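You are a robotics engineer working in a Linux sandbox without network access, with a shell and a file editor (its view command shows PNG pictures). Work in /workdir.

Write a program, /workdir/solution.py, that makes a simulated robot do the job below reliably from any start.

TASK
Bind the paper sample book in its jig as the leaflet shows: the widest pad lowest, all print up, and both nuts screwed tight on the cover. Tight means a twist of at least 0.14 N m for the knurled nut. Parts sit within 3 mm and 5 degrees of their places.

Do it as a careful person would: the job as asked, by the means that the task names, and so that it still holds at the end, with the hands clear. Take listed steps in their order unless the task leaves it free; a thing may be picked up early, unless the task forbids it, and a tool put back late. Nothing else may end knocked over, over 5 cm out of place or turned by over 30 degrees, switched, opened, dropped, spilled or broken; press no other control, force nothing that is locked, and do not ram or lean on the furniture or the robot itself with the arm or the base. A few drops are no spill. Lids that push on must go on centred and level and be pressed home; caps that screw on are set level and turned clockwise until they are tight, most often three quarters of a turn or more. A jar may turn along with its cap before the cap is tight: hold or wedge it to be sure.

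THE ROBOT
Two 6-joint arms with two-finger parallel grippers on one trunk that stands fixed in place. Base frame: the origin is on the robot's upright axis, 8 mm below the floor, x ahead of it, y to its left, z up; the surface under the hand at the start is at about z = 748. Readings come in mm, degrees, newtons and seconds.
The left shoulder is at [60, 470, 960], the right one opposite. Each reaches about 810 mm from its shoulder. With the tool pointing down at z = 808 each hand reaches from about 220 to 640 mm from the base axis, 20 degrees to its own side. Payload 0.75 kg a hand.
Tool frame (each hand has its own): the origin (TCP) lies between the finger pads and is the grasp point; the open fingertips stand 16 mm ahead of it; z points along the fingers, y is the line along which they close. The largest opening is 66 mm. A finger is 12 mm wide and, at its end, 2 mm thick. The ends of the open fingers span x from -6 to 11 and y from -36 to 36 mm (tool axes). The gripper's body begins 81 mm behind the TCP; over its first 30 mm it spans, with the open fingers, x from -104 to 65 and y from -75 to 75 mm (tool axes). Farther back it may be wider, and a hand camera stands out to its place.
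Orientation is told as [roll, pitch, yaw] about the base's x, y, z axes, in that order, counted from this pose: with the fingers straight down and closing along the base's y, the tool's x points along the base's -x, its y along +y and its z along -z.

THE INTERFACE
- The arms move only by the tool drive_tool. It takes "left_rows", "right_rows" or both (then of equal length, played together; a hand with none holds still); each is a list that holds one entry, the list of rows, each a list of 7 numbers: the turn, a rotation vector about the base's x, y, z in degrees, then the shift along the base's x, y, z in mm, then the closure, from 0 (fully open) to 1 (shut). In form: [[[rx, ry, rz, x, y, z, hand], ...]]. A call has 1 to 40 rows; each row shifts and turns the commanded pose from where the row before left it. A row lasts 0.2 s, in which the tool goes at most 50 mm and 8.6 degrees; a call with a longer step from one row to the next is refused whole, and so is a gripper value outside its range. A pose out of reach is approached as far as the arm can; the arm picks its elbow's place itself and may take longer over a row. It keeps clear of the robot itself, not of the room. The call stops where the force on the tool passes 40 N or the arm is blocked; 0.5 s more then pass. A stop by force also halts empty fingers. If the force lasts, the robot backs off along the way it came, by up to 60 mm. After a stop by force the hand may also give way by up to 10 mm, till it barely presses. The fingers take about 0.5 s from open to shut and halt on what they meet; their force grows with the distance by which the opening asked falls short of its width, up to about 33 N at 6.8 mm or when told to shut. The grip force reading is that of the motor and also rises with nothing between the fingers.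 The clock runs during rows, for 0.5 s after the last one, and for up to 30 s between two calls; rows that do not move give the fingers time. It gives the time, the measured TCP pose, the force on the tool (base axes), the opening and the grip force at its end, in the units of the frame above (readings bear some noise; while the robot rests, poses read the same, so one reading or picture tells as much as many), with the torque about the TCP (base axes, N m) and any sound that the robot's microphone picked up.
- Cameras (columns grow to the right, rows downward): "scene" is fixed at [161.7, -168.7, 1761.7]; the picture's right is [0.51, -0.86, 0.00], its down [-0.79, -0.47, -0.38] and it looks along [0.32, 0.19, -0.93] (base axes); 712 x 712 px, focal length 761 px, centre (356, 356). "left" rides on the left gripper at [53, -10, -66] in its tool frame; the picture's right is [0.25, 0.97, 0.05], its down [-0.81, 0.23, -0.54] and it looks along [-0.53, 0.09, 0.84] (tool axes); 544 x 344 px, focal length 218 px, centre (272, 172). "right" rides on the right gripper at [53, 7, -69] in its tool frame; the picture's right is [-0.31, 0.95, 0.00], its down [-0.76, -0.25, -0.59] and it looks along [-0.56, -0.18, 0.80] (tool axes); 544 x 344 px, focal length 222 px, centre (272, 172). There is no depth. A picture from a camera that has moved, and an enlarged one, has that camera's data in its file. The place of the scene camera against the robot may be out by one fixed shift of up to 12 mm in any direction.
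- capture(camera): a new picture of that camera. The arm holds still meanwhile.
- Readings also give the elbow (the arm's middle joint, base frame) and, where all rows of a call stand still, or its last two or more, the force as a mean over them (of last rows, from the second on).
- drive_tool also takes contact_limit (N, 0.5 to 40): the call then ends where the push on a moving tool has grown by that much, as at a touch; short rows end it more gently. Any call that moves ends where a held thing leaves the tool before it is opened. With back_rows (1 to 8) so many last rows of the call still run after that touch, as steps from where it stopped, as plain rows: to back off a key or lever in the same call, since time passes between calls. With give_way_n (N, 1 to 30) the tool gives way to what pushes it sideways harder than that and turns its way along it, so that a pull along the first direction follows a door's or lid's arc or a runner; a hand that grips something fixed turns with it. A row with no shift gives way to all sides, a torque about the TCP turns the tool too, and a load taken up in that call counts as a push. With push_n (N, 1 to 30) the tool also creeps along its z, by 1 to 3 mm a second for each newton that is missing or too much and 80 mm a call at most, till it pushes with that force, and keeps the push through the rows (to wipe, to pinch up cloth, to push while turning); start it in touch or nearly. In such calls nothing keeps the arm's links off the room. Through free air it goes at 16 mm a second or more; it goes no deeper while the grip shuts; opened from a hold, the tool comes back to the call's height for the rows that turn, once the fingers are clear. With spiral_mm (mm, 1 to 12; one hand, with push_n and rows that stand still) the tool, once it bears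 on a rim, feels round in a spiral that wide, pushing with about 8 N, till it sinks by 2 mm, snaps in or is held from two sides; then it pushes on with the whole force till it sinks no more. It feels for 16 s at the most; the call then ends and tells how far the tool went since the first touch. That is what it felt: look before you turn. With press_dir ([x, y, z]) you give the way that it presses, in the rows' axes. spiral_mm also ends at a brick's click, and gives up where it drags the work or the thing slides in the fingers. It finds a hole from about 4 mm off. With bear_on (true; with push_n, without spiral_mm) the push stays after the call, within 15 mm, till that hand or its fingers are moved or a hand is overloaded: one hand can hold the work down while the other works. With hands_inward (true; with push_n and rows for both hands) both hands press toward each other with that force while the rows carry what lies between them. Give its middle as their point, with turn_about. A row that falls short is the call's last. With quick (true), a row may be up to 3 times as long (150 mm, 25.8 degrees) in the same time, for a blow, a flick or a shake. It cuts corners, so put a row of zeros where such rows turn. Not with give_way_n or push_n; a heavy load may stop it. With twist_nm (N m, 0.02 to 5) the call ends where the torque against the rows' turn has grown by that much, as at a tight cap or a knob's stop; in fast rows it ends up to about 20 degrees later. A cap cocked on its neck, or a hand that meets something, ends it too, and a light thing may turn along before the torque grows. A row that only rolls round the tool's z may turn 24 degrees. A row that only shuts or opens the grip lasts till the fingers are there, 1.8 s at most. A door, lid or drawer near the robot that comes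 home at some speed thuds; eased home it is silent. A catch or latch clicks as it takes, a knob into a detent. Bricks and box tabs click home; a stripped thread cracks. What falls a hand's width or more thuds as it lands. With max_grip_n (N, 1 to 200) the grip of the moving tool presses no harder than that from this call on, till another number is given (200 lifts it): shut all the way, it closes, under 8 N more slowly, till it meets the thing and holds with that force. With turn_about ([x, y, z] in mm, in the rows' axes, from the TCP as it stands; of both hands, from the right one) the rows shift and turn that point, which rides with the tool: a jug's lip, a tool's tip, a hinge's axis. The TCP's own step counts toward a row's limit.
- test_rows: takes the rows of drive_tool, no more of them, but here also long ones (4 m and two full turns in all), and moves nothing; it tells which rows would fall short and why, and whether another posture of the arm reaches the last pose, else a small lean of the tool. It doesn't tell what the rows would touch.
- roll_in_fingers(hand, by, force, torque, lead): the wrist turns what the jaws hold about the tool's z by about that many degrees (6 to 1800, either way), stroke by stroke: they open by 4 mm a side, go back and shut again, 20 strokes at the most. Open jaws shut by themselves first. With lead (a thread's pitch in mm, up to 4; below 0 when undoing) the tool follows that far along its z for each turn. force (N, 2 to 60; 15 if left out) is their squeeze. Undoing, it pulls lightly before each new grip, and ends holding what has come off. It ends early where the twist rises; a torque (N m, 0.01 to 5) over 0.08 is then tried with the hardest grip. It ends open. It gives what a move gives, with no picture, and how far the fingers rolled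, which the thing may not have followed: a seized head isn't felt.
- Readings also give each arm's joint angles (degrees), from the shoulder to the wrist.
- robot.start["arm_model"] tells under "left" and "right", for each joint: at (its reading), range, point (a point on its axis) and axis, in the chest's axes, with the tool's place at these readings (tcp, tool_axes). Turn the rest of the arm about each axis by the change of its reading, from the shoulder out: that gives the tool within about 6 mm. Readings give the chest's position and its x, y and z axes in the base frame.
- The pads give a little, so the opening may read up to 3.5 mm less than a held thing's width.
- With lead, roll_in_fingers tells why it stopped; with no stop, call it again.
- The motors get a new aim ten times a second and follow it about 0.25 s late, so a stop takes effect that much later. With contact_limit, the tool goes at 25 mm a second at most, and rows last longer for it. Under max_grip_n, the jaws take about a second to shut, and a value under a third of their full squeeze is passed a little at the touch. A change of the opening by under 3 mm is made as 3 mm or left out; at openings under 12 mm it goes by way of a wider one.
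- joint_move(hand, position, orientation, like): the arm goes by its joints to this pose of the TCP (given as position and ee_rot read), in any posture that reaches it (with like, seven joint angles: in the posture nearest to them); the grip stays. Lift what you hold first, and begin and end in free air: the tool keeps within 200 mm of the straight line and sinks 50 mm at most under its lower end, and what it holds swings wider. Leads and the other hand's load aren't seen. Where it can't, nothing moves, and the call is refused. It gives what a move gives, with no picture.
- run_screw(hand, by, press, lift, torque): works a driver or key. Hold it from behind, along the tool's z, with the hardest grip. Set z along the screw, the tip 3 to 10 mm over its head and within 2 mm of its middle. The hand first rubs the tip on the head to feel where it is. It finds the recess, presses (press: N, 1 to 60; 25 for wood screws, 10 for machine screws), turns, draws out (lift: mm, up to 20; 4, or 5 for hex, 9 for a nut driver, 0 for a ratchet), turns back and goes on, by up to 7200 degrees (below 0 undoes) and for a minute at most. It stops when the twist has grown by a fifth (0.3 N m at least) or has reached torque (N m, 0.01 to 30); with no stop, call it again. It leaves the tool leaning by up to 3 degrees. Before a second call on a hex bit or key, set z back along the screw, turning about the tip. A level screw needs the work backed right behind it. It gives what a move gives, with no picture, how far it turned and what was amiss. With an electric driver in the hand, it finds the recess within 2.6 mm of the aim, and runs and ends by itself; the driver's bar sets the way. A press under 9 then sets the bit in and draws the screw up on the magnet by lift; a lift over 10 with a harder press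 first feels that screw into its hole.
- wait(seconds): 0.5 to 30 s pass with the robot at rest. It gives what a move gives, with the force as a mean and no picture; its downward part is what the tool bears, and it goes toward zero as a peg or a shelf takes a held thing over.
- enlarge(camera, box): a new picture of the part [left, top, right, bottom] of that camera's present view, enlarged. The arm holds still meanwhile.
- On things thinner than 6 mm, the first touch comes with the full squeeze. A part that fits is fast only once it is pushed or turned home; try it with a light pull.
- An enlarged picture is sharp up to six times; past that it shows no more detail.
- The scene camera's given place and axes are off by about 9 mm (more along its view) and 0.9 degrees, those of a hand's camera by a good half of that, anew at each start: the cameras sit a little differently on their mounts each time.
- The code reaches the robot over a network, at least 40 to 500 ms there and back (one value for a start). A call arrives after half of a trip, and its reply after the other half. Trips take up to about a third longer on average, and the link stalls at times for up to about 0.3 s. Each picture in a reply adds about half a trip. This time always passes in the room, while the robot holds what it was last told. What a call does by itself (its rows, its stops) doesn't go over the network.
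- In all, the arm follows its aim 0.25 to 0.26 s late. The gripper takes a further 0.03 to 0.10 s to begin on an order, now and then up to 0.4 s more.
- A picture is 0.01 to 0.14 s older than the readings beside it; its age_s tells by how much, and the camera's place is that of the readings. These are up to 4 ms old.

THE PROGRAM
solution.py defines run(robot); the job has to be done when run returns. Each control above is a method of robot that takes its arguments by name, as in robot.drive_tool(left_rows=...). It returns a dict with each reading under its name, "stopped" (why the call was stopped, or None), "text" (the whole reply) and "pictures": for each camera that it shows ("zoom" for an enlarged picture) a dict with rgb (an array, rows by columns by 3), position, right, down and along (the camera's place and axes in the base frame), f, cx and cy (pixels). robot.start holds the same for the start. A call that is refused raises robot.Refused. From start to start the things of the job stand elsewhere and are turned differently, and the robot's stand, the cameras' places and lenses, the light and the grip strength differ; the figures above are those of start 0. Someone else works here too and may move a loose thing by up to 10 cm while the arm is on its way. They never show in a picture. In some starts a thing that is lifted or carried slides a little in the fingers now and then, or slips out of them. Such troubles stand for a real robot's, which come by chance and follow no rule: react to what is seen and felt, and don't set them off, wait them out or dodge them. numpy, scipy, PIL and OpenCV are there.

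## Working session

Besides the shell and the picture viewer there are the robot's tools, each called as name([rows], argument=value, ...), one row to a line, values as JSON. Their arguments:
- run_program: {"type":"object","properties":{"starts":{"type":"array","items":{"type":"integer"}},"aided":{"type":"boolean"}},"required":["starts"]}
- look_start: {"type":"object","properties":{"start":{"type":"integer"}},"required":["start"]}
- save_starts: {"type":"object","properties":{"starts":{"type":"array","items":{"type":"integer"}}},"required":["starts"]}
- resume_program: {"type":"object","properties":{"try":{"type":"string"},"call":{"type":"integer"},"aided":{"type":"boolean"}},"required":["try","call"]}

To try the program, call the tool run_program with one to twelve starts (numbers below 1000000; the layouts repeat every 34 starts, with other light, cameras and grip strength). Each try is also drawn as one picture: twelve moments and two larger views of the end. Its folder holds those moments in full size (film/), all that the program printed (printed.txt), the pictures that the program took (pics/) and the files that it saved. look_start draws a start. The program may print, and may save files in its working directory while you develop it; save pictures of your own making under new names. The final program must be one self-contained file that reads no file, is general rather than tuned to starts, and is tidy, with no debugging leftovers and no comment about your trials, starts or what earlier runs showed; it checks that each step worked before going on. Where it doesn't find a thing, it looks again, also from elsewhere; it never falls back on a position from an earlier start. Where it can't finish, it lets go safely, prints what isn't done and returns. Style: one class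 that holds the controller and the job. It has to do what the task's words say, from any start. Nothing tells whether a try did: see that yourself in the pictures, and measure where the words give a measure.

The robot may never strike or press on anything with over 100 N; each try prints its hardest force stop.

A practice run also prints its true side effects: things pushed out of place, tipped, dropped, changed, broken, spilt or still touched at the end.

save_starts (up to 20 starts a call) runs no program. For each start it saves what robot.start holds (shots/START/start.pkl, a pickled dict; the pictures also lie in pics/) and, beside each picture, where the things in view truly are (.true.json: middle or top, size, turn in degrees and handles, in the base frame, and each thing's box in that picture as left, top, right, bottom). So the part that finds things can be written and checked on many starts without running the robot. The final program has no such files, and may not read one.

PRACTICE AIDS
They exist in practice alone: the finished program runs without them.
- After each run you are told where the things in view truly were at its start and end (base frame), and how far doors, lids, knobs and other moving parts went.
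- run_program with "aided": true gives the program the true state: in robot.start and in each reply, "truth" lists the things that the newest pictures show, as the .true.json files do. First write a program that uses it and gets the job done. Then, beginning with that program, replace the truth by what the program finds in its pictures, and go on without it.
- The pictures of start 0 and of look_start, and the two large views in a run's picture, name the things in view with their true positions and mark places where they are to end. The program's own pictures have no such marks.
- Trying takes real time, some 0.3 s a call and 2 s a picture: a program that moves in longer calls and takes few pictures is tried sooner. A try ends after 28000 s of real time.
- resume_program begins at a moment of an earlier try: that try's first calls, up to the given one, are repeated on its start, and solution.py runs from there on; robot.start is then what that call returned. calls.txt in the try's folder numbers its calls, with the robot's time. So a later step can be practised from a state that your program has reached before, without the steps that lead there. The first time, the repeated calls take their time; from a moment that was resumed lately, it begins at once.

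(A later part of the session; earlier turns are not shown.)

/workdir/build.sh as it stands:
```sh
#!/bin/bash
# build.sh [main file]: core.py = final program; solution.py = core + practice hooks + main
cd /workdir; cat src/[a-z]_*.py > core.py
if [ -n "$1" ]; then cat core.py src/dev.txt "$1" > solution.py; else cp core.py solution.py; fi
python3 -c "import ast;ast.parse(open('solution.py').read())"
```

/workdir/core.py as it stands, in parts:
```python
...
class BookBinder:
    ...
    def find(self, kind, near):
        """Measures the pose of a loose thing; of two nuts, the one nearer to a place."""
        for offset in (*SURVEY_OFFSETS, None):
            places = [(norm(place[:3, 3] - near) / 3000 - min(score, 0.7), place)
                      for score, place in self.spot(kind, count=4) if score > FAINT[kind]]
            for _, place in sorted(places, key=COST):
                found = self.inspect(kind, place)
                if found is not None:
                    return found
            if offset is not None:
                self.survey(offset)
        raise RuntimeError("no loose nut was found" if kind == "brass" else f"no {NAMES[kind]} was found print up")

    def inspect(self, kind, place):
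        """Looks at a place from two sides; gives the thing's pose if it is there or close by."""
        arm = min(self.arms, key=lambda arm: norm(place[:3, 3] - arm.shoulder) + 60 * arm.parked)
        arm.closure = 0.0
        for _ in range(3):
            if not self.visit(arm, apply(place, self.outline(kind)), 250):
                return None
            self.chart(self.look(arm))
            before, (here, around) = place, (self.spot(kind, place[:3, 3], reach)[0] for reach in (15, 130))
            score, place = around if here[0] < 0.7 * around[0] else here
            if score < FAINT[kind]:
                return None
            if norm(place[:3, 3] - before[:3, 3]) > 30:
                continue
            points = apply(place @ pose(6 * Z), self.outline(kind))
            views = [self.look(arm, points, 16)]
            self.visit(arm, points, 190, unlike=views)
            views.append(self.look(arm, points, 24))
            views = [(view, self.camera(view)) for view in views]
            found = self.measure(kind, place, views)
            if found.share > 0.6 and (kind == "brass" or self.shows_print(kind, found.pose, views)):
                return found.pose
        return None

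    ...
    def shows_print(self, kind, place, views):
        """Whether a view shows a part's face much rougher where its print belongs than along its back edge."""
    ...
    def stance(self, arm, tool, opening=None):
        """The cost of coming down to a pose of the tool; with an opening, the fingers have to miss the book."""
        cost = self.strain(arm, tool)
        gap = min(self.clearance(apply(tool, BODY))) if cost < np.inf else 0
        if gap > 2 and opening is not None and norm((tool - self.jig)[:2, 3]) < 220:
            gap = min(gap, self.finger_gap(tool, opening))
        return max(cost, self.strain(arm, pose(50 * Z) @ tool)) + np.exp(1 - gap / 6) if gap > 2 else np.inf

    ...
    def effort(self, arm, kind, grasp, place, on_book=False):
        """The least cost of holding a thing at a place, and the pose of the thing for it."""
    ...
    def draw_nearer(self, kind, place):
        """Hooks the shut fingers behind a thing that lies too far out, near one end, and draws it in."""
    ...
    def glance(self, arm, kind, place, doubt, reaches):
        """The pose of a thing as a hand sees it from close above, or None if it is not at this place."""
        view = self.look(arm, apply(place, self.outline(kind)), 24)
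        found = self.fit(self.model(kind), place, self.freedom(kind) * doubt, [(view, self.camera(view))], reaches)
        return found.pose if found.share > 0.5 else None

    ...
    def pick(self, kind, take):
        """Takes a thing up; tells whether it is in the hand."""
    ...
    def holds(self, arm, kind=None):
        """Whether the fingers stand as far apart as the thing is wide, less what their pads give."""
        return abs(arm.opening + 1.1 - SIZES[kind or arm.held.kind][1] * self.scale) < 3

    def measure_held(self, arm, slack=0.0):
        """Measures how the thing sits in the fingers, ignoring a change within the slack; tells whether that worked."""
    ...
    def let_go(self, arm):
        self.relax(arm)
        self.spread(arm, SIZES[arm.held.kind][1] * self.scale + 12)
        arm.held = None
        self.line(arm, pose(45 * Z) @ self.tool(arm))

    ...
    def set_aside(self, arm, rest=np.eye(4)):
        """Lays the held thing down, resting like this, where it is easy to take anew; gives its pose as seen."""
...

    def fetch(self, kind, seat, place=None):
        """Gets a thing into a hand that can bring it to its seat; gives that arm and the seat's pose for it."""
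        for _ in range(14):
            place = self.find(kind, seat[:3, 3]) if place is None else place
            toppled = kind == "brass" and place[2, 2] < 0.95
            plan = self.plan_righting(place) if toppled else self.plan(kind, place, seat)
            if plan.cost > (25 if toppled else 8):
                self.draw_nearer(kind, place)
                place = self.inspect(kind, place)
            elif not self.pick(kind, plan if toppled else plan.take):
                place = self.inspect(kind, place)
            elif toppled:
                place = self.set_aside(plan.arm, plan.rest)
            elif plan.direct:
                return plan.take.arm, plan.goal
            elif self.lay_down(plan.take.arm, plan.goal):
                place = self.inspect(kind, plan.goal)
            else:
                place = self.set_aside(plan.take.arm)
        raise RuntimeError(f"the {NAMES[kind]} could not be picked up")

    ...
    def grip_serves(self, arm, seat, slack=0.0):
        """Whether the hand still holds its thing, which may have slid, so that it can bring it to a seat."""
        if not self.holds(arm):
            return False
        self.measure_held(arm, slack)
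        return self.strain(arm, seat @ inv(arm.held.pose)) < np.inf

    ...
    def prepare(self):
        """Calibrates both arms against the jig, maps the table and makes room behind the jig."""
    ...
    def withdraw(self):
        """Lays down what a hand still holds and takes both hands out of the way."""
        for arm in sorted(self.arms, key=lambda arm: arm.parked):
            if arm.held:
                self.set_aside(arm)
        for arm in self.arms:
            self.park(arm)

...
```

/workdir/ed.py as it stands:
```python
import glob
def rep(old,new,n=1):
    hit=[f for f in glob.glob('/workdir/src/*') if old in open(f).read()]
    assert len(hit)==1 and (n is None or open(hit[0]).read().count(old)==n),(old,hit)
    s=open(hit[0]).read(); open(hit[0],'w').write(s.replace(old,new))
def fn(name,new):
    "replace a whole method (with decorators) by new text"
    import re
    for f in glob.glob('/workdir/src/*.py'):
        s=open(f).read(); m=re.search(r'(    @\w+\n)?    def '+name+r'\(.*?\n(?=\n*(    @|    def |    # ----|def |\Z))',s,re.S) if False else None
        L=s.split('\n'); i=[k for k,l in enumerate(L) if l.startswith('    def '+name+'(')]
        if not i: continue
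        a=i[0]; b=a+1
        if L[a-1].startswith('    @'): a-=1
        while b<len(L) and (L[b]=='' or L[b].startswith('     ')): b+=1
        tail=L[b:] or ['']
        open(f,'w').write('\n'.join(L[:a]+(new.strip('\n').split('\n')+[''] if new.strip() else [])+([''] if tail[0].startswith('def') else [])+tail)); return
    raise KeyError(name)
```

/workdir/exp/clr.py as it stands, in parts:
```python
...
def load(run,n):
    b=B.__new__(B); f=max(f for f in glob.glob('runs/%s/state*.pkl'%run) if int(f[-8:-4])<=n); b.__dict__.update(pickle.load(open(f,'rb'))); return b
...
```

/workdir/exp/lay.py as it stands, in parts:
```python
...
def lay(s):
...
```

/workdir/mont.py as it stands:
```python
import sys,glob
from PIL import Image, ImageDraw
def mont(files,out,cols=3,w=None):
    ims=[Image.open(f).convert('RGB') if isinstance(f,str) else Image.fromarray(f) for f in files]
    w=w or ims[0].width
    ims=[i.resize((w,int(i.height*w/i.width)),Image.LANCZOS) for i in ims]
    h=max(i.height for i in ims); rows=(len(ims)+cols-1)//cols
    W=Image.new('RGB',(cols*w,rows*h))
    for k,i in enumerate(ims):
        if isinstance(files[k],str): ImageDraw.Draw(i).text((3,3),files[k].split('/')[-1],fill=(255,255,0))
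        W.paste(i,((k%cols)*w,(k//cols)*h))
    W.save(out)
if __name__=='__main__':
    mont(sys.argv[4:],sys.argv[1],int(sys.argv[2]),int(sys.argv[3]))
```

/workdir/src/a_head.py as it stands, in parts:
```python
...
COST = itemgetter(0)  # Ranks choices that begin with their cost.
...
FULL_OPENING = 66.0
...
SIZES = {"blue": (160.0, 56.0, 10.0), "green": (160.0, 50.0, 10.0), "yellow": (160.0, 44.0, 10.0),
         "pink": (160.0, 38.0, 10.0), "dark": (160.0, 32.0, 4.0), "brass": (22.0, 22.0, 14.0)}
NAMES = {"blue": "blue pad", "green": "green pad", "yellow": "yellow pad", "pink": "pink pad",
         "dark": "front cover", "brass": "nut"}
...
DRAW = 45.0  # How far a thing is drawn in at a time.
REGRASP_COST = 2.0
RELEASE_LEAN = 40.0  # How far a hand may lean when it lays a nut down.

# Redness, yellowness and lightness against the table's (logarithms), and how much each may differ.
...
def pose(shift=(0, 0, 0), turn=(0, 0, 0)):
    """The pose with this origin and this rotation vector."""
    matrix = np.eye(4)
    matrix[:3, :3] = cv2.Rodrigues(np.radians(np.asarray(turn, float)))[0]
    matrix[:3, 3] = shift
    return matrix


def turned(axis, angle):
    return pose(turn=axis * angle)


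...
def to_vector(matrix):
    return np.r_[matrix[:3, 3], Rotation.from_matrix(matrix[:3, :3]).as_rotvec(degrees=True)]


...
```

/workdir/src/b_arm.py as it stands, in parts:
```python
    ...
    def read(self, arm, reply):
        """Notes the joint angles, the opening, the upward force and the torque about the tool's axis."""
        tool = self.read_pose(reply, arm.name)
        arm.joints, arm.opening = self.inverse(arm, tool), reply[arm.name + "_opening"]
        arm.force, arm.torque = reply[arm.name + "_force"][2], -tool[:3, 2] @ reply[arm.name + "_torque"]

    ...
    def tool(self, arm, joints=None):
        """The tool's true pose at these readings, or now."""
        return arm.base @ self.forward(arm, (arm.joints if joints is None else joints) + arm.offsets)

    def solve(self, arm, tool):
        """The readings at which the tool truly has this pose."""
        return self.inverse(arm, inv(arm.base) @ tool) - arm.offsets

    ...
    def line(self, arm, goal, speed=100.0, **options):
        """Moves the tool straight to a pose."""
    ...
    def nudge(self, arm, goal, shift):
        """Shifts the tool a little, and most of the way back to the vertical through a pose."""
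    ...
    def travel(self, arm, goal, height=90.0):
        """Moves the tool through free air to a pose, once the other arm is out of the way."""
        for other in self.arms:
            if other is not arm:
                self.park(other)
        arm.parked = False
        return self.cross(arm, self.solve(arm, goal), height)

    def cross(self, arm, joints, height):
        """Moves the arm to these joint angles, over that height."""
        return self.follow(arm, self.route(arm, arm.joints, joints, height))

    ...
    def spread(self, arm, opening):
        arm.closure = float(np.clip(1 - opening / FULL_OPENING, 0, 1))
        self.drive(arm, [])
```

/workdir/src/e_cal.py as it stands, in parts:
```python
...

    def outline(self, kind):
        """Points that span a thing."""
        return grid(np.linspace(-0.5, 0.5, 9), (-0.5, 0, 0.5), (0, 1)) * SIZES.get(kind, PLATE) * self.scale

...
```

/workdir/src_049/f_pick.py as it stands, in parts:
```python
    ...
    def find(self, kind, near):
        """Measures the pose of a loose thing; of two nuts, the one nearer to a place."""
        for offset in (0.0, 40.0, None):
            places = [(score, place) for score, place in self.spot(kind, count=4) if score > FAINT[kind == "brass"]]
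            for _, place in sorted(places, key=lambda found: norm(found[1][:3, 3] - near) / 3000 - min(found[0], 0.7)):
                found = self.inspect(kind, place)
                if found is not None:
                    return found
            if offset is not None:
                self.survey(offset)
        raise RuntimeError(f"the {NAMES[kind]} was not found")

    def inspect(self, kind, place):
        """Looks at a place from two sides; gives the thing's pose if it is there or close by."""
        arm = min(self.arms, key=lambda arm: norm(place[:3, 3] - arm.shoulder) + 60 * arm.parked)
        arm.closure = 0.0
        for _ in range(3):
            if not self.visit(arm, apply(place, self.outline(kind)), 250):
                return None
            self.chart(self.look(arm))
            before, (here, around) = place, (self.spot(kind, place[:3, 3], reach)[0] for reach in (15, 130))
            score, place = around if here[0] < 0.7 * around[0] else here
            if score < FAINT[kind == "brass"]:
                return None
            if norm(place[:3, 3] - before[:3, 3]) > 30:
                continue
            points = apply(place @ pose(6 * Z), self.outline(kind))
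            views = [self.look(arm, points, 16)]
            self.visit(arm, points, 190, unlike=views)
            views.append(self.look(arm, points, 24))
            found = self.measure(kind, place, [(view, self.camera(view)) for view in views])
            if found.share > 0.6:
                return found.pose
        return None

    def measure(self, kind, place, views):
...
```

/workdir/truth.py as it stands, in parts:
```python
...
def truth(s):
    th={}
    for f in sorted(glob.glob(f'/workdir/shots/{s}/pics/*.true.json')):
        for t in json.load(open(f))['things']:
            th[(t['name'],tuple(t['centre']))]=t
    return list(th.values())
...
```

View /workdir/pics/a.png

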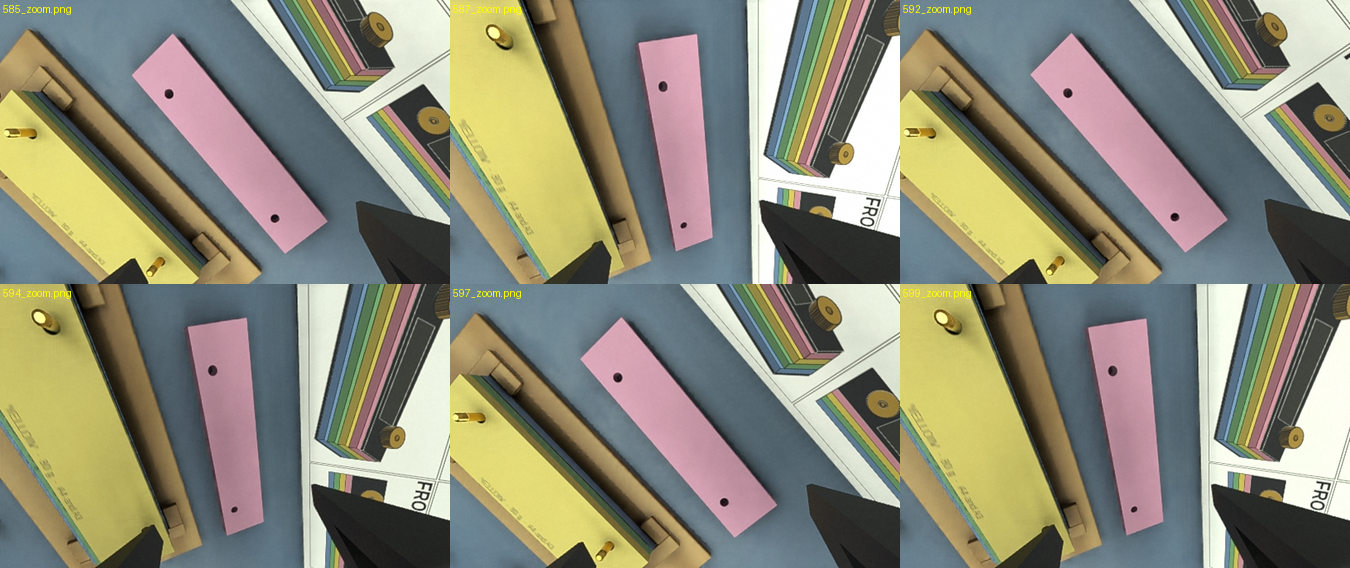

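```bash
cd /workdir && python3 - <<'E'
from ed import *
rep('''            if found.share > 0.6 and (kind == "brass" or self.shows_print(kind, found.pose, views)):
                return found.pose
''','''            if found.share > 0.6:
                blank = kind != "brass" and not self.shows_print(kind, found.pose, views)
                return found.pose @ self.overturned(kind) if blank else found.pose
''')
rep('''raise RuntimeError("no loose nut was found" if kind == "brass" else f"no {NAMES[kind]} was found print up")''','''raise RuntimeError(f"the {NAMES[kind]} was not found")''')
rep('''    def outline(self, kind):''','''    def overturned(self, kind):
        """The frame that a part seems to have from its other face."""
        return pose(Z * SIZES[kind][2] * self.scale, Y * 180)

    def outline(self, kind):''')
rep('''    def fetch(self, kind, seat, place=None):''','''    def plan_handover(self, kind, place):
        """A grasp near one end of a part, a pose of it in the air, and the other hand's grasp from the other face."""
        choices = []
        for (arm, other), along in product((self.arms, self.arms[::-1]), (-45, 45)):
            grasps = [self.grasp(kind, yaw, lean, along) for yaw, lean in product((0, 180), range(-30, 31, 10))]
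            takes = [(self.effort(arm, kind, grasp, place)[0] + grasp[2, 0] ** 2, grasp) for grasp in grasps]
            for spin in range(0, 360, 30):
                air = pose(MEETING + Z * self.table, X * 90 * arm.side) @ turned(Z, spin)
                give, grasp = min(((cost + self.stance(arm, air @ grasp), grasp) for cost, grasp in takes), key=COST)
                get, second = min(((self.stance(other, air @ self.overturned(kind) @ grasp) + grasp[2, 0] ** 2, grasp)
                                   for grasp in grasps), key=COST)
                choices.append(Record(cost=give + get, arm=arm, place=place, grasp=grasp, air=air,
                                      other=other, second=second))
        return min(choices, key=lambda choice: choice.cost)

    def turn_over(self, kind, place):
        """Passes a part that lies print down from hand to hand and lays it down again; gives its pose as seen."""
        plan = self.plan_handover(kind, place)
        giver, taker = plan.arm, plan.other
        if plan.cost > 8:
            self.draw_nearer(kind, place)
        if plan.cost > 8 or not self.pick(kind, plan):
            return self.inspect(kind, place)
        self.travel(giver, plan.air @ plan.grasp)
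        if not self.grip_serves(giver, plan.air):
            return self.set_aside(giver)
        part = self.tool(giver) @ giver.held.pose @ self.overturned(kind)
        taker.closure, taker.parked = 0.0, False
        self.cross(taker, self.solve(taker, part @ pose(90 * Z) @ plan.second), 90.0)
        for distance, reaches in ((50, (10, 7, 4, 2, 1)), (22, (3, 1.5, 0.9))):
            self.line(taker, part @ pose(distance * Z) @ plan.second)
            part = self.glance(taker, kind, part, (4, 4, 4, 2, 2, 2), reaches)
            if part is None:
                break
        else:
            goal = part @ pose(-Z) @ plan.second
            self.line(taker, goal)
            self.nudge(taker, goal, Z * (goal - self.tool(taker))[2, 3])
            self.spread(taker, 0)
            if self.holds(taker, kind):
                taker.held, giver.held = Record(kind=kind, pose=inv(self.tool(taker)) @ part), None
        holder, empty = (taker, giver) if taker.held else (giver, taker)
        self.spread(empty, FULL_OPENING)
        self.line(empty, pose(-70 * Y * empty.side) @ self.tool(empty))
        self.measure_held(holder)
        return self.set_aside(holder)

    def fetch(self, kind, seat, place=None):''')
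rep('''            toppled = kind == "brass" and place[2, 2] < 0.95
''','''            if kind != "brass" and place[2, 2] < 0:
                place = self.turn_over(kind, place @ self.overturned(kind))
                continue
            toppled = kind == "brass" and place[2, 2] < 0.95
''')
rep('''REGRASP_COST = 2.0
''','''REGRASP_COST = 2.0
MEETING = np.array([400.0, 0, 210])  # Where, over the table, the hands pass a part to each other.
''')
E
cat exp/lay.py; ./build.sh; cat > exp/ho.py <<'E'
from lay import *
import time
for s in (0,7,31):
    b,P=lay(s)
    for k,place in P:
        if k=='brass': continue
        t=time.time(); p=b.plan_handover(k,place)
        print(s,k,'%.1fs %.2f'%(time.time()-t,p.cost),p.arm.name,b.solve(p.arm,place@p.grasp).round(),b.solve(p.arm,p.air@p.grasp).round(),b.solve(p.other,p.air@b.overturned(k)@p.second).round(),p.air[:3,0].round(1),p.grasp[2,0].round(2),p.second[2,0].round(2))
E
cd exp && PYTHONPATH=$PYTHONPATH:.:.. python3 ho.py
```

```text
import sys; sys.path.insert(0,'/workdir')
import core; from core import *; from truth import *
np.set_printoptions(precision=1,suppress=True,linewidth=200)
def lay(s):
    T=truth(s)+(truth(s+34))
    if not T: return None,None
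    b=BookBinder(Record(start=start(s))); bb=[t for t in T if t['name']=='back board'][0]; b.scale=bb['size'][0]/160; b.jig=pose((*bb['centre'][:2],bb['foot_top_z'][0]),Z*bb['yaw']); b.table=b.jig[2,3]-8*b.scale
    L=[t for t in T if t['name']=='leaflet']
    b.leaflet=Record(pose=pose((*L[0]['centre'][:2],b.table),Z*L[0]['yaw'])@pose(-Y*L[0]['size'][1]/2),width=L[0]['size'][0],height=L[0]['size'][2]) if L else Record(pose=b.jig@pose((0,152,-8)),width=430,height=275)
    loc=(b.cells-b.jig[:2,3])@b.jig[:2,:2]; b.map[(loc[...,1]>-190)&(loc[...,1]<150)|(np.abs(loc[...,0])>280)&(loc[...,1]>0)]=0; b.map[(np.abs(loc)<(115,50)).all(2)]=1
    P=[]
    for t in T:
        k={'front cover':'dark','knurled nut':'brass'}.get(t['name']) or (min(list(SIZES)[:4],key=lambda k:abs(SIZES[k][1]*b.scale-t['size'][1])) if t['name']=='sample pad' else None)
        if k and not any(norm(p[:2,3]-t['centre'][:2])<8 for _,p in P): P.append((k,pose(t['centre']-Z*t['size'][2]/2,Z*t['yaw'])))
    return b,P
def gd(G): return 'l%.0f e%.0f'%(np.degrees(np.arcsin(G[2,0])),apply(G,FINGERTIP)[0])
if __name__=='__main__':
  for s in range(34):
    b,P=lay(s)
    if not b: continue
    o=[]
    for k,st in (('blue',4),('green',14),('dark',44)):
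        b.stack=st; O=b.options(k,b.seat(k),True); m=min(O,key=lambda o:o.cost); o.append('%s %.1f %s n%d el%.0f'%(m.arm.name[0],m.cost,gd(m.grasp),sum(x.cost<3 for x in O),b.solve(m.arm,m.place@m.grasp)[2]))
    b.stack=48
    for p in (-55,55):
        try: a,h=b.longest_stroke(b.seat('brass',p)); o.append('%s%d/%.0f'%(a.name[0],len(h)*5,np.degrees(np.arccos(-h[0][2,2]*.99999))))
        except RuntimeError: o.append('X')
    print(s,to_vector(b.jig)[[0,1,5]],'%.0f'%min(norm((b.jig[:3,3]-a.shoulder)[:2]) for a in b.arms),' | '.join(o))
0 blue 0.3s 0.25 right [ 21.  39.  90.  13.  48. 103.] [ 34.  30.  91.  98.  61. -91.] [ 35.  31.  89.  98.  60. -90.] [-0.5 -0.  -0.9] 0.17 0.17
0 green 0.3s 0.27 left [ 40.  24. 117. -11.  46. -41.] [ 34.  30.  91.  98.  61. -91.] [ 35.  31.  89.  98.  60. -90.] [-0.5  0.  -0.9] 0.17 0.17
0 yellow 0.3s 2.52 left [20. 55. 59.  1. 45. -2.] [ 33.  31.  84.  83.  62. 102.] [35. 31. 90. 99. 60. 89.] [-0.5  0.  -0.9] -0.34 -0.17
0 pink 0.3s 0.24 right [ 45.  32. 103.   0.  55.   0.] [ 34.  30.  91.  98.  61. -91.] [ 35.  31.  89.  98.  60. -90.] [0.5 0.  0.9] 0.17 0.17
0 dark 0.3s 0.29 left [61. 38. 93. -1. 39.  2.] [34. 31. 92. 98. 61. 88.] [34. 31. 91. 99. 61. 88.] [-0.5  0.  -0.9] -0.17 -0.17
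7 blue 0.3s 0.28 right [61. 46. 79. -0. 45.  0.] [34. 31. 92. 99. 61. 86.] [35. 32. 91. 99. 60. 87.] [-0.5 -0.  -0.9] -0.17 -0.17
7 green 0.3s 0.24 left [ 40.  37.  95.  -8.  56. -36.] [ 34.  31.  91.  98.  61. -92.] [ 35.  32.  90.  99.  60. -91.] [-0.5  0.  -0.9] 0.17 0.17
7 yellow 0.3s 0.53 left [ -1.  59.  55.  22.  65. -91.] [ 33.  32.  85.  84.  62. 100.] [35. 32. 91. 99. 60. 87.] [-0.5  0.  -0.9] -0.34 -0.17
7 pink 0.3s 0.24 right [ 25.  42.  84.  -3.  63. -16.] [ 34.  31.  91.  98.  61. -92.] [ 35.  32.  90.  99.  60. -91.] [-0.5 -0.  -0.9] 0.17 0.17
7 dark 0.3s 0.67 right [ 34.  56.  60.  18.  50. 127.] [ 34.  32.  83.  83.  62. -78.] [ 34.  32.  90.  99.  61. -92.] [-0.5 -0.  -0.9] 0.34 0.17
31 blue 0.3s inf left [ 53.  80.  11.  30.  90. -93.] [ 35.  43.  84.  93.  86. 142.] [ 32.  46.  80. 103.  72. -37.] [1. 0. 0.] -0.5 0.17
31 green 0.3s 0.24 left [ 55.  32. 104.  -7.  53. -28.] [ 34.  31.  91.  98.  61. -91.] [ 35.  32.  89.  98.  60. -91.] [-0.5  0.  -0.9] 0.17 0.17
31 yellow 0.3s 0.33 left [ 30.  53.  61.   9.  60. 123.] [ 34.  31.  91.  98.  61. -91.] [ 35.  32.  89.  98.  60. -91.] [ 0.5 -0.   0.9] 0.17 0.17
31 pink 0.3s 0.30 right [26. 37. 92.  0. 50. 14.] [ 33.  36.  93. 113.  65. -74.] [ 33.  39.  82.  99.  67. -62.] [-0.9 -0.  -0.5] 0.0 0.17
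31 dark 0.3s 0.25 left [ 37.  46.  75.  -5.  67. -24.] [ 34.  31.  91.  98.  61. -91.] [ 34.  31.  90.  98.  61. -91.] [-0.5  0.  -0.9] 0.17 0.17
```

```bash
cd /workdir && python3 - <<'E'
from ed import *
fn('turn_over','''    def hand_over(self, giver, taker, grasp):
        """Tries to take a part from the other hand by its far face; gives the arm that has it afterwards."""
        kind = giver.held.kind
        part = self.tool(giver) @ giver.held.pose @ self.overturned(kind)
        taker.closure, taker.parked = 0.0, False
        self.cross(taker, self.solve(taker, part @ pose(90 * Z) @ grasp), 90.0)
        for distance, reaches in ((50, (10, 7, 4, 2, 1)), (22, (3, 1.5, 0.9))):
            if part is not None:
                self.line(taker, part @ pose(distance * Z) @ grasp)
                part = self.glance(taker, kind, part, (4, 4, 4, 2, 2, 2), reaches)
        if part is not None:
            self.line(taker, part @ grasp)
            self.nudge(taker, part @ grasp, Z * (part @ grasp - self.tool(taker))[2, 3])
            self.spread(taker, 0)
            if self.holds(taker, kind):
                taker.held, giver.held = Record(kind=kind, pose=inv(self.tool(taker)) @ part), None
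        holder, empty = (taker, giver) if taker.held else (giver, taker)
        self.spread(empty, FULL_OPENING)
        self.line(empty, pose(-70 * Y * empty.side) @ self.tool(empty))
        self.measure_held(holder)
        return holder

    def turn_over(self, kind, place):
        """Passes a part from hand to hand and lays it down on its other face; gives its pose as seen."""
        plan = self.plan_handover(kind, place)
        arm = plan.arm
        if plan.cost > 8:
            self.draw_nearer(kind, place)
        elif self.pick(kind, plan):
            if self.travel(arm, plan.air @ plan.grasp) and self.measure_held(arm):
                arm = self.hand_over(arm, plan.other, plan.second)
            return self.set_aside(arm)
        return self.inspect(kind, place)
''')
rep('''        for _ in range(3):
            choices = [(own + cost''','''        for _ in range(3):
            if not self.holds(arm):
                self.let_go(arm)
                return None
            choices = [(own + cost''')
E
cat >> src/dev.txt <<'E'
trace('hand_over',before=lambda b,g,t,gr:P(b,'HANDING',g.held.kind,g.name),after=lambda b,r,g,t,gr:P(b,'HANDED',r is t,to_vector(gr@r.held.pose)))
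trace('turn_over',after=lambda b,r,kind,place:P(b,'FLIP',kind,None if r is None else (r[:3,3],round(r[2,2],2))))
E
cat > exp/m82.py <<'E'
def main(b):
    b.prepare()
    for kind in ('blue','pink','dark'):
        place=b.find(kind,b.jig[:3,3])
        for want in (-1,1):
            for _ in range(3):
                if place[2,2]*want>0: break
                place=b.turn_over(kind,place@b.overturned(kind) if place[2,2]<0 else place)
                if place is None: place=b.find(kind,b.jig[:3,3])
            P(b,'TRUE',want,[(t['size'][1],t['tilt']) for t in b.robot.truth.values() if t['name'] in('sample pad','front cover')])
    b.withdraw()
E
./build.sh exp/m82.py
```

```text
(no output)
```

run_program(starts=[7,31], aided=true)

```text
start 7: the program ran to its end; ended at 903 s after 472 calls; force stops 0; side effects: none; picture: runs/051_start7/film.png
truly, at the start (base frame, mm): sample pad middle [342.0, 39.0, 744.0], turned 61.0 degrees; sample pad middle [392.0, 264.0, 757.0], turned 99.0 degrees; sample pad middle [641.0, 364.0, 744.0], turned -81.0 degrees; sample pad middle [439.0, -324.0, 753.0], turned -138.0 degrees; front cover middle [546.0, -44.0, 741.0], turned 77.0 degrees; knurled nut middle [391.0, 6.0, 746.0], turned 143.0 degrees; knurled nut middle [606.0, -271.0, 746.0], turned 52.0 degrees; paper rest middle [448.0, 324.0, 745.0], turned -88.0 degrees; back board middle [462.0, 41.0, 774.0], turned -91.0 degrees; paper rest middle [429.0, -216.0, 745.0], turned -125.0 degrees; leaflet middle [722.0, 27.0, 873.0], turned -92.0 degrees
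truly, at the end (base frame, mm): sample pad middle [344.0, -127.0, 744.0], turned -61.0 degrees; sample pad middle [392.0, 264.0, 757.0], turned 99.0 degrees; sample pad middle [641.0, 364.0, 744.0], turned -81.0 degrees; sample pad middle [528.0, -325.0, 744.0], turned -61.0 degrees; front cover middle [406.0, -325.0, 741.0], turned 149.0 degrees; knurled nut middle [391.0, 6.0, 746.0], turned 143.0 degrees; knurled nut middle [606.0, -271.0, 746.0], turned 52.0 degrees; dinosaur skull middle [444.0, -568.0, 766.0], turned -119.0 degrees; horn piece middle [399.0, -650.0, 771.0], turned -119.0 degrees; neck frill middle [476.0, -626.0, 782.0], turned -119.0 degrees; small leg frame middle [524.0, -653.0, 795.0], turned -119.0 degrees; paper rest middle [448.0, 324.0, 745.0], turned -88.0 degrees; leg holder middle [500.0, -639.0, 746.0], turned -119.0 degrees; large leg frame middle [573.0, -679.0, 800.0], turned -119.0 degrees

start 31: the program ran to its end; ended at 1179 s after 646 calls; force stops 0; side effects: none; picture: runs/051_start31/film.png
truly, at the start (base frame, mm): sample pad middle [662.0, -430.0, 748.0], turned 34.0 degrees; sample pad middle [298.0, 213.0, 759.0], turned 93.0 degrees; sample pad middle [550.0, 114.0, 757.0], turned 98.0 degrees; sample pad middle [429.0, -281.0, 758.0], turned -168.0 degrees; front cover middle [432.0, 238.0, 756.0], turned 117.0 degrees; knurled nut middle [348.0, -116.0, 750.0], turned -39.0 degrees; knurled nut middle [534.0, -94.0, 750.0], turned -143.0 degrees; paper rest middle [408.0, 163.0, 749.0], turned -86.0 degrees; back board middle [431.0, -88.0, 779.0], turned -93.0 degrees; paper rest middle [407.0, -351.0, 749.0], turned -84.0 degrees; leaflet middle [685.0, -101.0, 878.0],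 turned -93.0 degrees
truly, at the end (base frame, mm):
```

```bash
cd /workdir; for s in 7 31; do echo == $s; grep -E 'HAND|FLIP|TRUE|!!|Error|PICK|DRAWN|hand_over|survey' runs/051_start$s/log.txt | cut -c1-190; done
```

```text
== 7
[81 175s] survey; leaflet [617.19  30.   737.71  -0.    -0.   -91.69] 420.180503481674
[100 212s] PICK blue True 53.4 [-0.09  0.43 -0.74 -0.04  0.28  0.55]
[103 222s] HANDING blue right
[106 231s]   fit 31 hand_over share 0.90 hits 125 moved [-0.41  0.36 -0.32  0.75  0.28 -0.02]
[108 233s]   fit 32 hand_over share 0.94 hits 132 moved [ 0.22  0.13  0.13  0.51 -0.26 -0.04]
[114 246s] HANDED False [   0.3    -0.41   -0.6     0.81   -0.36 -179.41]
[133 281s] FLIP blue (array([ 339.92, -124.67,  738.62]), np.float64(1.0))
[148 308s] PICK blue True 53.4 [0.97 0.97 1.54 0.4  0.05 1.07]
[150 314s] HANDING blue right
[153 322s]   fit 49 hand_over share 0.95 hits 72 moved [ 0.87  0.23 -1.35  0.02 -0.27 -0.07]
[155 324s]   fit 50 hand_over share 0.96 hits 70 moved [-0.07 -0.15  0.14 -0.12 -0.02 -0.03]
[161 336s] HANDED False [  -0.71   -1.18    0.85    0.13   -0.68 -179.12]
[179 369s] FLIP blue (array([ 338.76, -123.7 ,  738.46]), np.float64(1.0))
[193 392s] PICK blue True 53.4 [ 1.   -0.54  0.18 -0.37 -0.26  0.41]
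[195 400s] HANDING blue right
[198 408s]   fit 67 hand_over share 0.93 hits 71 moved [-0.38 -0.51  0.86  1.35  0.46 -0.4 ]
[200 410s]   fit 68 hand_over share 0.89 hits 65 moved [-0.06  0.3   0.43 -1.08 -0.55  0.19]
[206 422s] HANDED False [  -0.77    0.28    0.92    0.44    0.37 -179.69]
[224 456s] FLIP blue (array([ 339.36, -125.84,  738.5 ]), np.float64(1.0))
[224 456s] TRUE -1 [(54.0, 0), (48.0, 0), (42.0, 0), (37.0, 7), (31.0, 0)]
[224 456s] TRUE 1 [(54.0, 0), (48.0, 0), (42.0, 0), (37.0, 7), (31.0, 0)]
[232 472s] PICK pink False 65.9 
[239 484s] FLIP pink (array([ 375.72, -397.41,  738.81]), np.float64(1.0))
[253 502s] PICK pink True 35.9 [ 0.46 -0.    0.55  0.33 -0.14 -0.24]
[255 508s] HANDING pink right
[258 516s]   fit 98 hand_over share 0.90 hits 66 moved [ 0.54 -0.05 -1.97 -0.58 -0.44 -0.19]
[260 518s]   fit 99 hand_over share 0.94 hits 66 moved [-0.08 -0.19  0.36 -0.54 -0.19 -0.01]
[266 530s] HANDED False [ -0.35  -0.24  -0.11  -0.09   0.58 179.76]
[285 564s] FLIP pink (array([ 520.51, -324.45,  737.83]), np.float64(1.0))
[299 587s] PICK pink True 35.9 [-0.06 -0.37  0.5  -0.42  0.1   0.19]
[301 594s] HANDING pink right
[304 602s]   fit 116 hand_over share 0.78 hits 57 moved [-0.26 -0.05 -1.76  0.52  0.83 -0.04]
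[306 603s]   fit 117 hand_over share 0.89 hits 62 moved [-0.21  0.15  0.7   0.31 -0.35 -0.05]
[312 616s] HANDED False [  -0.49    0.46   -2.42   -4.25    0.25 -179.82]
[331 650s] FLIP pink (array([ 522.41, -324.58,  737.88]), np.float64(1.0))
[331 650s] TRUE -1 [(54.0, 0), (48.0, 0), (42.0, 0), (37.0, 0), (31.0, 0)]
[331 650s] TRUE 1 [(54.0, 0), (48.0, 0), (42.0, 0), (37.0, 0), (31.0, 0)]
[354 682s] PICK dark True 30.0 [ 1.57 -0.31 -0.88  0.38 -0.43 -0.79]
[356 690s] HANDING dark right
[359 698s]   fit 140 hand_over share 0.83 hits 60 moved [ 0.27 -0.07 -1.65  1.    0.05  0.17]
[361 700s]   fit 141 hand_over share 0.91 hits 62 moved [ 0.4   0.08  0.12 -1.1  -0.24 -0.02]
[367 712s] HANDED False [ -0.3    0.58  -8.84 -13.31   0.14 178.37]
[384 743s] FLIP dark (array([ 400.73, -324.75,  738.54]), np.float64(1.0))
[398 761s] PICK dark True 30.0 [-0.34  0.23 -0.06  0.26 -0.73 -0.12]
[400 767s] HANDING dark right
[403 775s]   fit 158 hand_over share 0.81 hits 58 moved [ 0.36 -0.16 -1.37 -2.07 -0.41  0.04]
[405 777s]   fit 159 hand_over share 0.87 hits 59 moved [ 0.15 -0.12 -0.16  1.09  0.59  0.06]
[411 790s] HANDED False [  0.48  -0.16  -0.22   1.46   0.76 179.73]
[428 821s] FLIP dark (array([ 400.88, -325.17,  738.58]), np.float64(1.0))
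[441 838s] PICK dark True 29.6 [-1.65 -0.46  0.11 -0.19 -0.66 -1.  ]
[443 844s] HANDING dark right
[446 852s]   fit 176 hand_over share 0.89 hits 64 moved [ 0.27  0.05 -2.02  0.1  -0.55 -0.03]
[448 854s]   fit 177 hand_over share 0.91 hits 62 moved [ 0.18 -0.01  0.42  0.9   0.29  0.  ]
[454 866s] HANDED False [  1.87   0.27  -0.15   1.3   -0.2  179.15]
[471 898s] FLIP dark (array([ 400.8 , -324.55,  738.24]), np.float64(1.0))
[471 898s] TRUE -1 [(54.0, 0), (48.0, 0), (42.0, 0), (37.0, 0), (31.0, 0)]
[471 898s] TRUE 1 [(54.0, 0), (48.0, 0), (42.0, 0), (37.0, 0), (31.0, 0)]
== 31
[82 176s] survey; leaflet [588.72 -93.   740.47  -0.    -0.   -92.28] 422.3312740928586
[101 216s] PICK brass True 20.8 [ 1.76  0.04  1.24  0.47 -0.05  0.16]
[136 275s] PICK blue True 54.4 [-0.59 -0.14  1.2   0.27  0.04  0.56]
[138 282s] HANDING blue right
[141 290s]   fit 189 hand_over share 0.88 hits 69 moved [ 1.36  0.98 -1.13 -0.34  0.15  0.  ]
[143 292s]   fit 190 hand_over share 0.92 hits 69 moved [ 0.19 -0.21  0.11 -0.08 -0.02 -0.  ]
[149 299s] HANDED True [ 0.13  0.5   0.06  0.29 -0.05  0.13]
[166 333s] FLIP blue (array([518.41, 325.32, 750.85]), np.float64(-1.0))
[166 333s] TRUE -1 [(55.0, 180), (49.0, 0), (44.0, 28), (38.0, 23), (32.0, 8)]
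[188 360s] PICK blue True 54.4 [-0.19  0.36  0.45  0.1   0.15 -0.26]
[190 366s] HANDING blue left
[193 373s]   fit 207 hand_over share 0.92 hits 71 moved [ 1.14 -0.24 -2.14 -0.12  0.18  0.06]
[195 375s]   fit 208 hand_over share 0.89 hits 66 moved [-0.36 -0.17  0.28  0.13 -0.18  0.  ]
[201 387s] HANDED False [ -0.88  -0.62   8.38 -16.22   0.08 179.2 ]
[219 418s] FLIP blue (array([521.56, 349.53, 750.88]), np.float64(-1.0))
[233 436s] PICK blue True 54.4 [-0.45  0.09  1.04  0.55  0.01 -0.32]
[235 442s] HANDING blue left
[238 451s]   fit 225 hand_over share 0.94 hits 134 moved [ 0.86 -0.86 -1.06  1.14  0.    0.09]
[240 453s]   fit 226 hand_over share 0.93 hits 132 moved [ 0.26  0.67 -0.02  0.05 -0.1   0.03]
[246 461s] HANDED True [ 0.85 -0.03  0.77  0.06 -0.21 -0.11]
[263 493s] FLIP blue (array([ 539.59, -375.16,  740.5 ]), np.float64(1.0))
[263 493s] TRUE 1 [(55.0, 0), (49.0, 0), (44.0, 28), (38.0, 23), (32.0, 8)]
[282 519s] PICK pink True 36.8 [-0.32 -0.39 -0.33 -0.03  0.23 -0.58]
[284 525s] HANDING pink right
[287 533s]   fit 249 hand_over share 0.87 hits 66 moved [-1.47 -0.42  0.01 -0.28 -1.1   0.6 ]
[289 535s]   fit 250 hand_over share 0.75 hits 54 moved [-0.34 -0.02 -0.8   0.62  0.24 -0.32]
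[295 542s] HANDED True [ 1.19  0.46  1.47 -0.35  0.27  0.62]
[314 576s] FLIP pink (array([520.94, 348.95, 750.5 ]), np.float64(-1.0))
[314 576s] TRUE -1 [(55.0, 0), (49.0, 0), (44.0, 28), (38.0, 180), (32.0, 8)]
[327 597s] PICK pink True 36.8 [ 0.68 -1.48  0.12 -0.46  0.02 -1.8 ]
[329 603s] HANDING pink left
[332 611s]   fit 267 hand_over share 0.84 hits 114 moved [-0.82  0.33  0.57  0.42 -0.51 -0.02]
[334 612s]   fit 268 hand_over share 0.90 hits 122 moved [ 0.02 -0.17 -0.34  0.39  0.2   0.1 ]
[340 624s] HANDED False [ -1.17   1.2    0.04  -0.12   0.37 178.34]
[357 656s] FLIP pink (array([500.98, 350.67, 750.98]), np.float64(-1.0))
[371 678s] PICK pink True 36.8 [-1.05 -0.72  0.96  0.32  0.32 -0.73]
[373 684s] HANDING pink left
[376 692s]   fit 285 hand_over share 0.92 hits 68 moved [-0.9   1.36  0.51  0.47  0.19  0.05]
[378 693s]   fit 286 hand_over share 0.94 hits 67 moved [-0.36 -0.26 -0.37  0.89 -0.15  0.03]
[384 705s] HANDED False [  1.38   1.04   0.5   -0.2    0.14 179.34]
[402 738s] FLIP pink (array([520.81, 349.22, 750.91]), np.float64(-1.0))
[416 760s] PICK pink True 36.8 [-0.3  -0.09  1.19 -0.24 -0.13 -0.41]
[419 770s] HANDING pink left
[422 778s]   fit 303 hand_over share 0.83 hits 113 moved [-0.77  0.57  0.95  0.29 -0.55  0.08]
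[424 780s]   fit 304 hand_over share 0.85 hits 116 moved [ 0.02 -0.24 -0.43  0.4   0.16 -0.05]
[430 791s] HANDED False [  0.33   0.07   1.22  -0.1    0.34 179.59]
[447 826s] FLIP pink (array([519.08, 350.17, 750.14]), np.float64(-1.0))
[447 826s] TRUE 1 [(55.0, 0), (49.0, 0), (44.0, 27), (38.0, 180), (32.0, 8)]
[483 889s] PICK dark True 30.8 [-1.96 -0.47  1.33  1.84  0.51  0.49]
[485 895s] HANDING dark left
[488 904s]   fit 345 hand_over share 0.80 hits 107 moved [-1.21  0.16 -1.71  1.61  0.21  0.11]
[490 906s]   fit 346 hand_over share 0.70 hits 94 moved [ 0.3  -0.46  0.73 -0.2  -0.37 -0.05]
[496 913s] HANDED True [-0.03 -0.18  0.62 -0.39  0.21 -0.19]
[514 945s] FLIP dark (array([ 318.94, -150.94,  745.02]), np.float64(-1.0))
[514 945s] TRUE -1 [(55.0, 0), (49.0, 0), (44.0, 27), (38.0, 180), (32.0, 180)]
[528 962s] PICK dark True 30.4 [ 0.07  0.29  0.14 -0.15  0.15 -0.49]
[530 968s] HANDING dark right
[533 976s]   fit 363 hand_over share 0.83 hits 111 moved [-1.06 -0.1  -1.1  -0.7   0.02  0.06]
[535 978s]   fit 364 hand_over share 0.83 hits 111 moved [ 0.11 -0.13 -0.22  0.85 -0.15  0.01]
[541 990s] HANDED False [  0.15  -0.21  -0.06  -0.4    0.24 179.68]
[558 1021s] FLIP dark (array([ 320.52, -147.23,  744.48]), np.float64(-1.0))
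[572 1038s] PICK dark True 30.4 [ 0.15 -0.11  0.25 -1.22  0.2  -0.06]
[574 1044s] HANDING dark right
[577 1052s]   fit 381 hand_over share 0.81 hits 109 moved [-1.33 -0.12 -1.48 -0.52 -0.18  0.12]
[579 1054s]   fit 382 hand_over share 0.81 hits 108 moved [-0.02  0.11  0.09  0.37 -0.    0.01]
[585 1066s] HANDED False [   0.23    0.1    -0.19    0.52    0.31 -179.98]
[602 1098s] FLIP dark (array([ 319.94, -149.61,  744.6 ]), np.float64(-1.0))
[615 1113s] PICK dark True 30.4 [ 0.99 -0.27 -1.11 -0.09  0.05  0.19]
[617 1119s] HANDING dark right
[620 1128s]   fit 399 hand_over share 0.82 hits 110 moved [-1.04 -0.04 -1.53 -0.24 -0.27  0.08]
[622 1129s]   fit 400 hand_over share 0.81 hits 109 moved [-0.34 -0.14  0.11  0.12  0.14  0.06]
[628 1142s] HANDED False [  -0.66    0.16   -1.38    0.24   -0.22 -179.86]
[645 1173s] FLIP dark (array([ 319.87, -149.96,  745.05]), np.float64(-1.0))
[645 1173s] TRUE 1 [(55.0, 0), (49.0, 0), (44.0, 27), (38.0, 180), (32.0, 180)]
```

```bash
cd /workdir && cat > exp/hov.py <<'E'
import pickle,sys,re,numpy as np
np.set_printoptions(precision=1,suppress=True,linewidth=200)
for d in sys.argv[1:]:
    R=pickle.load(open(d+'/rec.pkl','rb'))
    for m in re.finditer(r'\[(\d+) \d+s\] HANDING (\w+) (\w+)',open(d+'/log.txt').read()):
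        n=int(m[1]); g=m[3]; t='left' if g=='right' else 'right'; o=[]
        for i in range(n+4,n+9):
            r=R[i][2]
            if t+'_position' in r: o.append('%s o%.0f'%(np.subtract(r[t+'_position'],r[g+'_position']),r[t+'_opening']))
        print(n,m[2],t,*o,np.array(R[n+7][1][t+'_rows'][0]).sum(0)[:6])
E
python3 exp/hov.py runs/051_start7 runs/051_start31 | head -14; python3 mont.py pics/a.png 2 600 runs/051_start7/f0106_31_hand_over.jpg runs/051_start7/f0108_32_hand_over.jpg runs/051_start7/f0258_98_hand_over.jpg runs/051_start7/f0260_99_hand_over.jpg
```

```text
103 blue left [-1.2 52.7  2.2] o66 [-1.3 31.2  3.5] o66 [-1.3 31.2  3.3] o66 [-1.  31.2  3. ] o61 [ 0.  -0.3 -0.   0.   0.3 -0.9]
150 blue left [-0.7 49.2  2.4] o66 [-1.2 27.4  2. ] o66 [-0.6 26.8  1.7] o66 [-1.2 27.3  2.2] o63 [-0.2 -0.1 -0.1  0.3 -0.1  0.9]
195 blue left [-0.3 52.3  1.5] o66 [-0.3 29.9  2.9] o66 [-0.1 29.7  3.2] o66 [-0.6 29.7  3.6] o61 [ 0.1 -0.1  0.  -0.  -0.1  0.8]
255 pink left [-0.3 49.6  1.5] o66 [-1.  27.9  1.8] o66 [-1.  27.9  1.9] o66 [-0.6 28.1  1.6] o44 [ 0.1 -0.  -0.   0.2  0.1  0.7]
301 pink left [ 0.6 49.6  2.8] o66 [-0.3 27.7  2.6] o66 [-0.4 27.8  2.6] o66 [-0.8 27.8  2.8] o44 [-0.1 -0.   0.   0.1  0.3  1.2]
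356 dark left [-3.2 52.3 -3. ] o66 [-1.9 30.1 -3.4] o66 [-1.9 30.1 -3.3] o66 [-3.3 29.8 -2.6] o36 [-0.  -0.3 -0.2 -0.4  0.3  1.2]
400 dark left [ 0.6 53.6  0.1] o66 [ 0.9 31.4  2. ] o66 [ 0.6 31.   1.9] o66 [-0.3 30.9  2.2] o36 [ 0.1 -0.   0.1 -0.5  0.   1. ]
443 dark left [ 0.2 54.   2.4] o66 [-0.5 31.4  2.7] o66 [ 0.4 30.9  3.2] o66 [-0.8 30.5  4.2] o36 [-0.1 -0.   0.1  0.4  0.2  1.8]
138 blue left [44.  41.  79.1] o66 [43.4 20.9 79.8] o66 [42.9 19.8 79.9] o66 [43.1 19.7 80.5] o55 [ 0.  -0.1  0.  -0.1 -0.7  0.6]
190 blue right [  4.6 -39.2  -0.8] o66 [  4.6 -16.3  -1. ] o66 [  5.5 -15.3   0.2] o66 [  5.  -15.4   0.9] o63 [ 0.  -0.1 -0.1  0.2  0.5  1.6]
235 blue right [ 73.7 -42.1  40.9] o66 [ 73.2 -19.3  39.7] o66 [ 73.9 -18.7  41.1] o66 [ 74.1 -18.5  41.4] o55 [-0.  -0.1 -0.   0.3 -0.2  1. ]
284 pink left [45.6 44.2 79.6] o66 [44.5 21.9 78.3] o66 [46.9 19.8 81.5] o66 [46.7 19.8 81.7] o37 [-0.1 -0.1 -0.1  0.9 -0.7  2.9]
329 pink right [  1.2 -44.2  -1.6] o66 [  0.3 -20.7  -2.1] o66 [  1.  -20.3  -1.1] o66 [  1.1 -20.3  -1.4] o45 [ 0.1 -0.1 -0.   0.8 -0.3  1.4]
373 pink right [  1.4 -38.8   1.1] o66 [  1.3 -17.   -0.3] o66 [  1.5 -17.    0. ] o66 [  1.3 -16.9  -0.5] o45 [ 0.1 -0.1 -0.   0.  -0.3  0.9]
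```

View /workdir/pics/a.png

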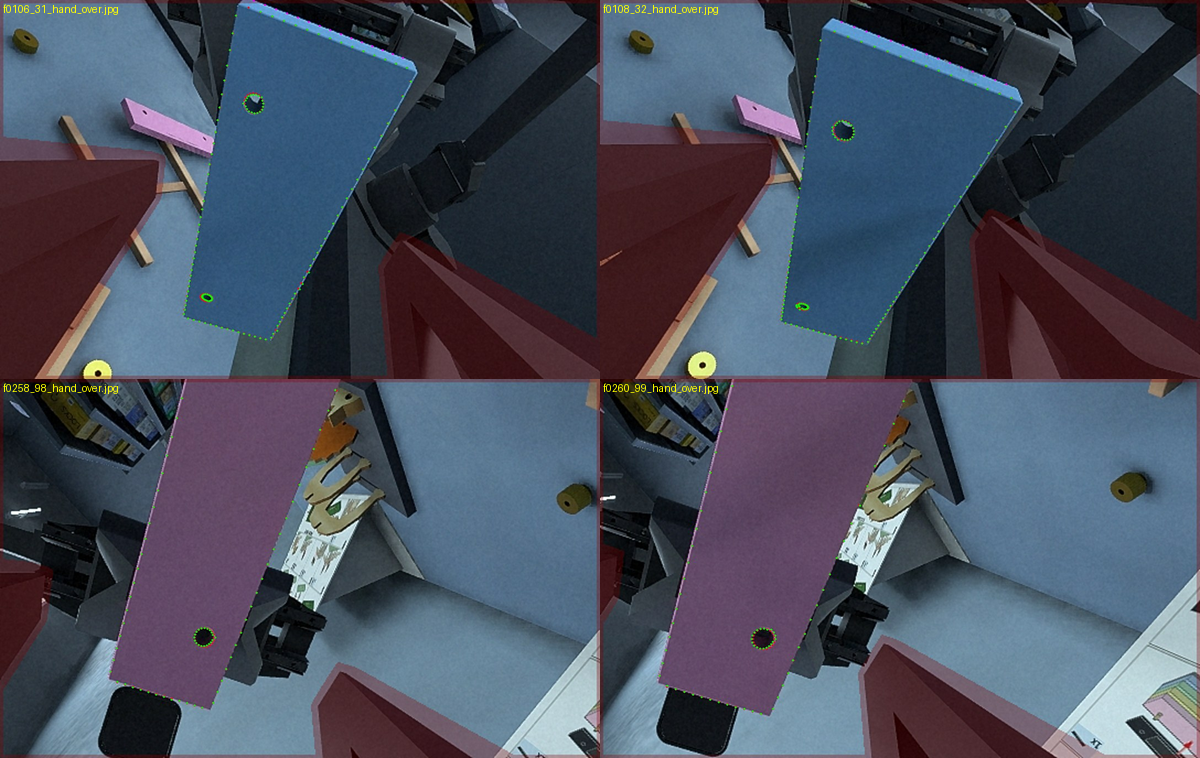

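```bash
cd /workdir && python3 - <<'E'
from ed import *
rep('''            grasps = [self.grasp(kind, yaw, lean, along) for yaw, lean in product((0, 180), range(-30, 31, 10))]
''','''            grasps = [pose(X * along) @ self.grasp(kind, yaw, lean, 0)
                      for yaw, lean in product((0, 180), range(-30, 31, 10))]
''')
E
./build.sh exp/m82.py
```

```text
(no output)
```

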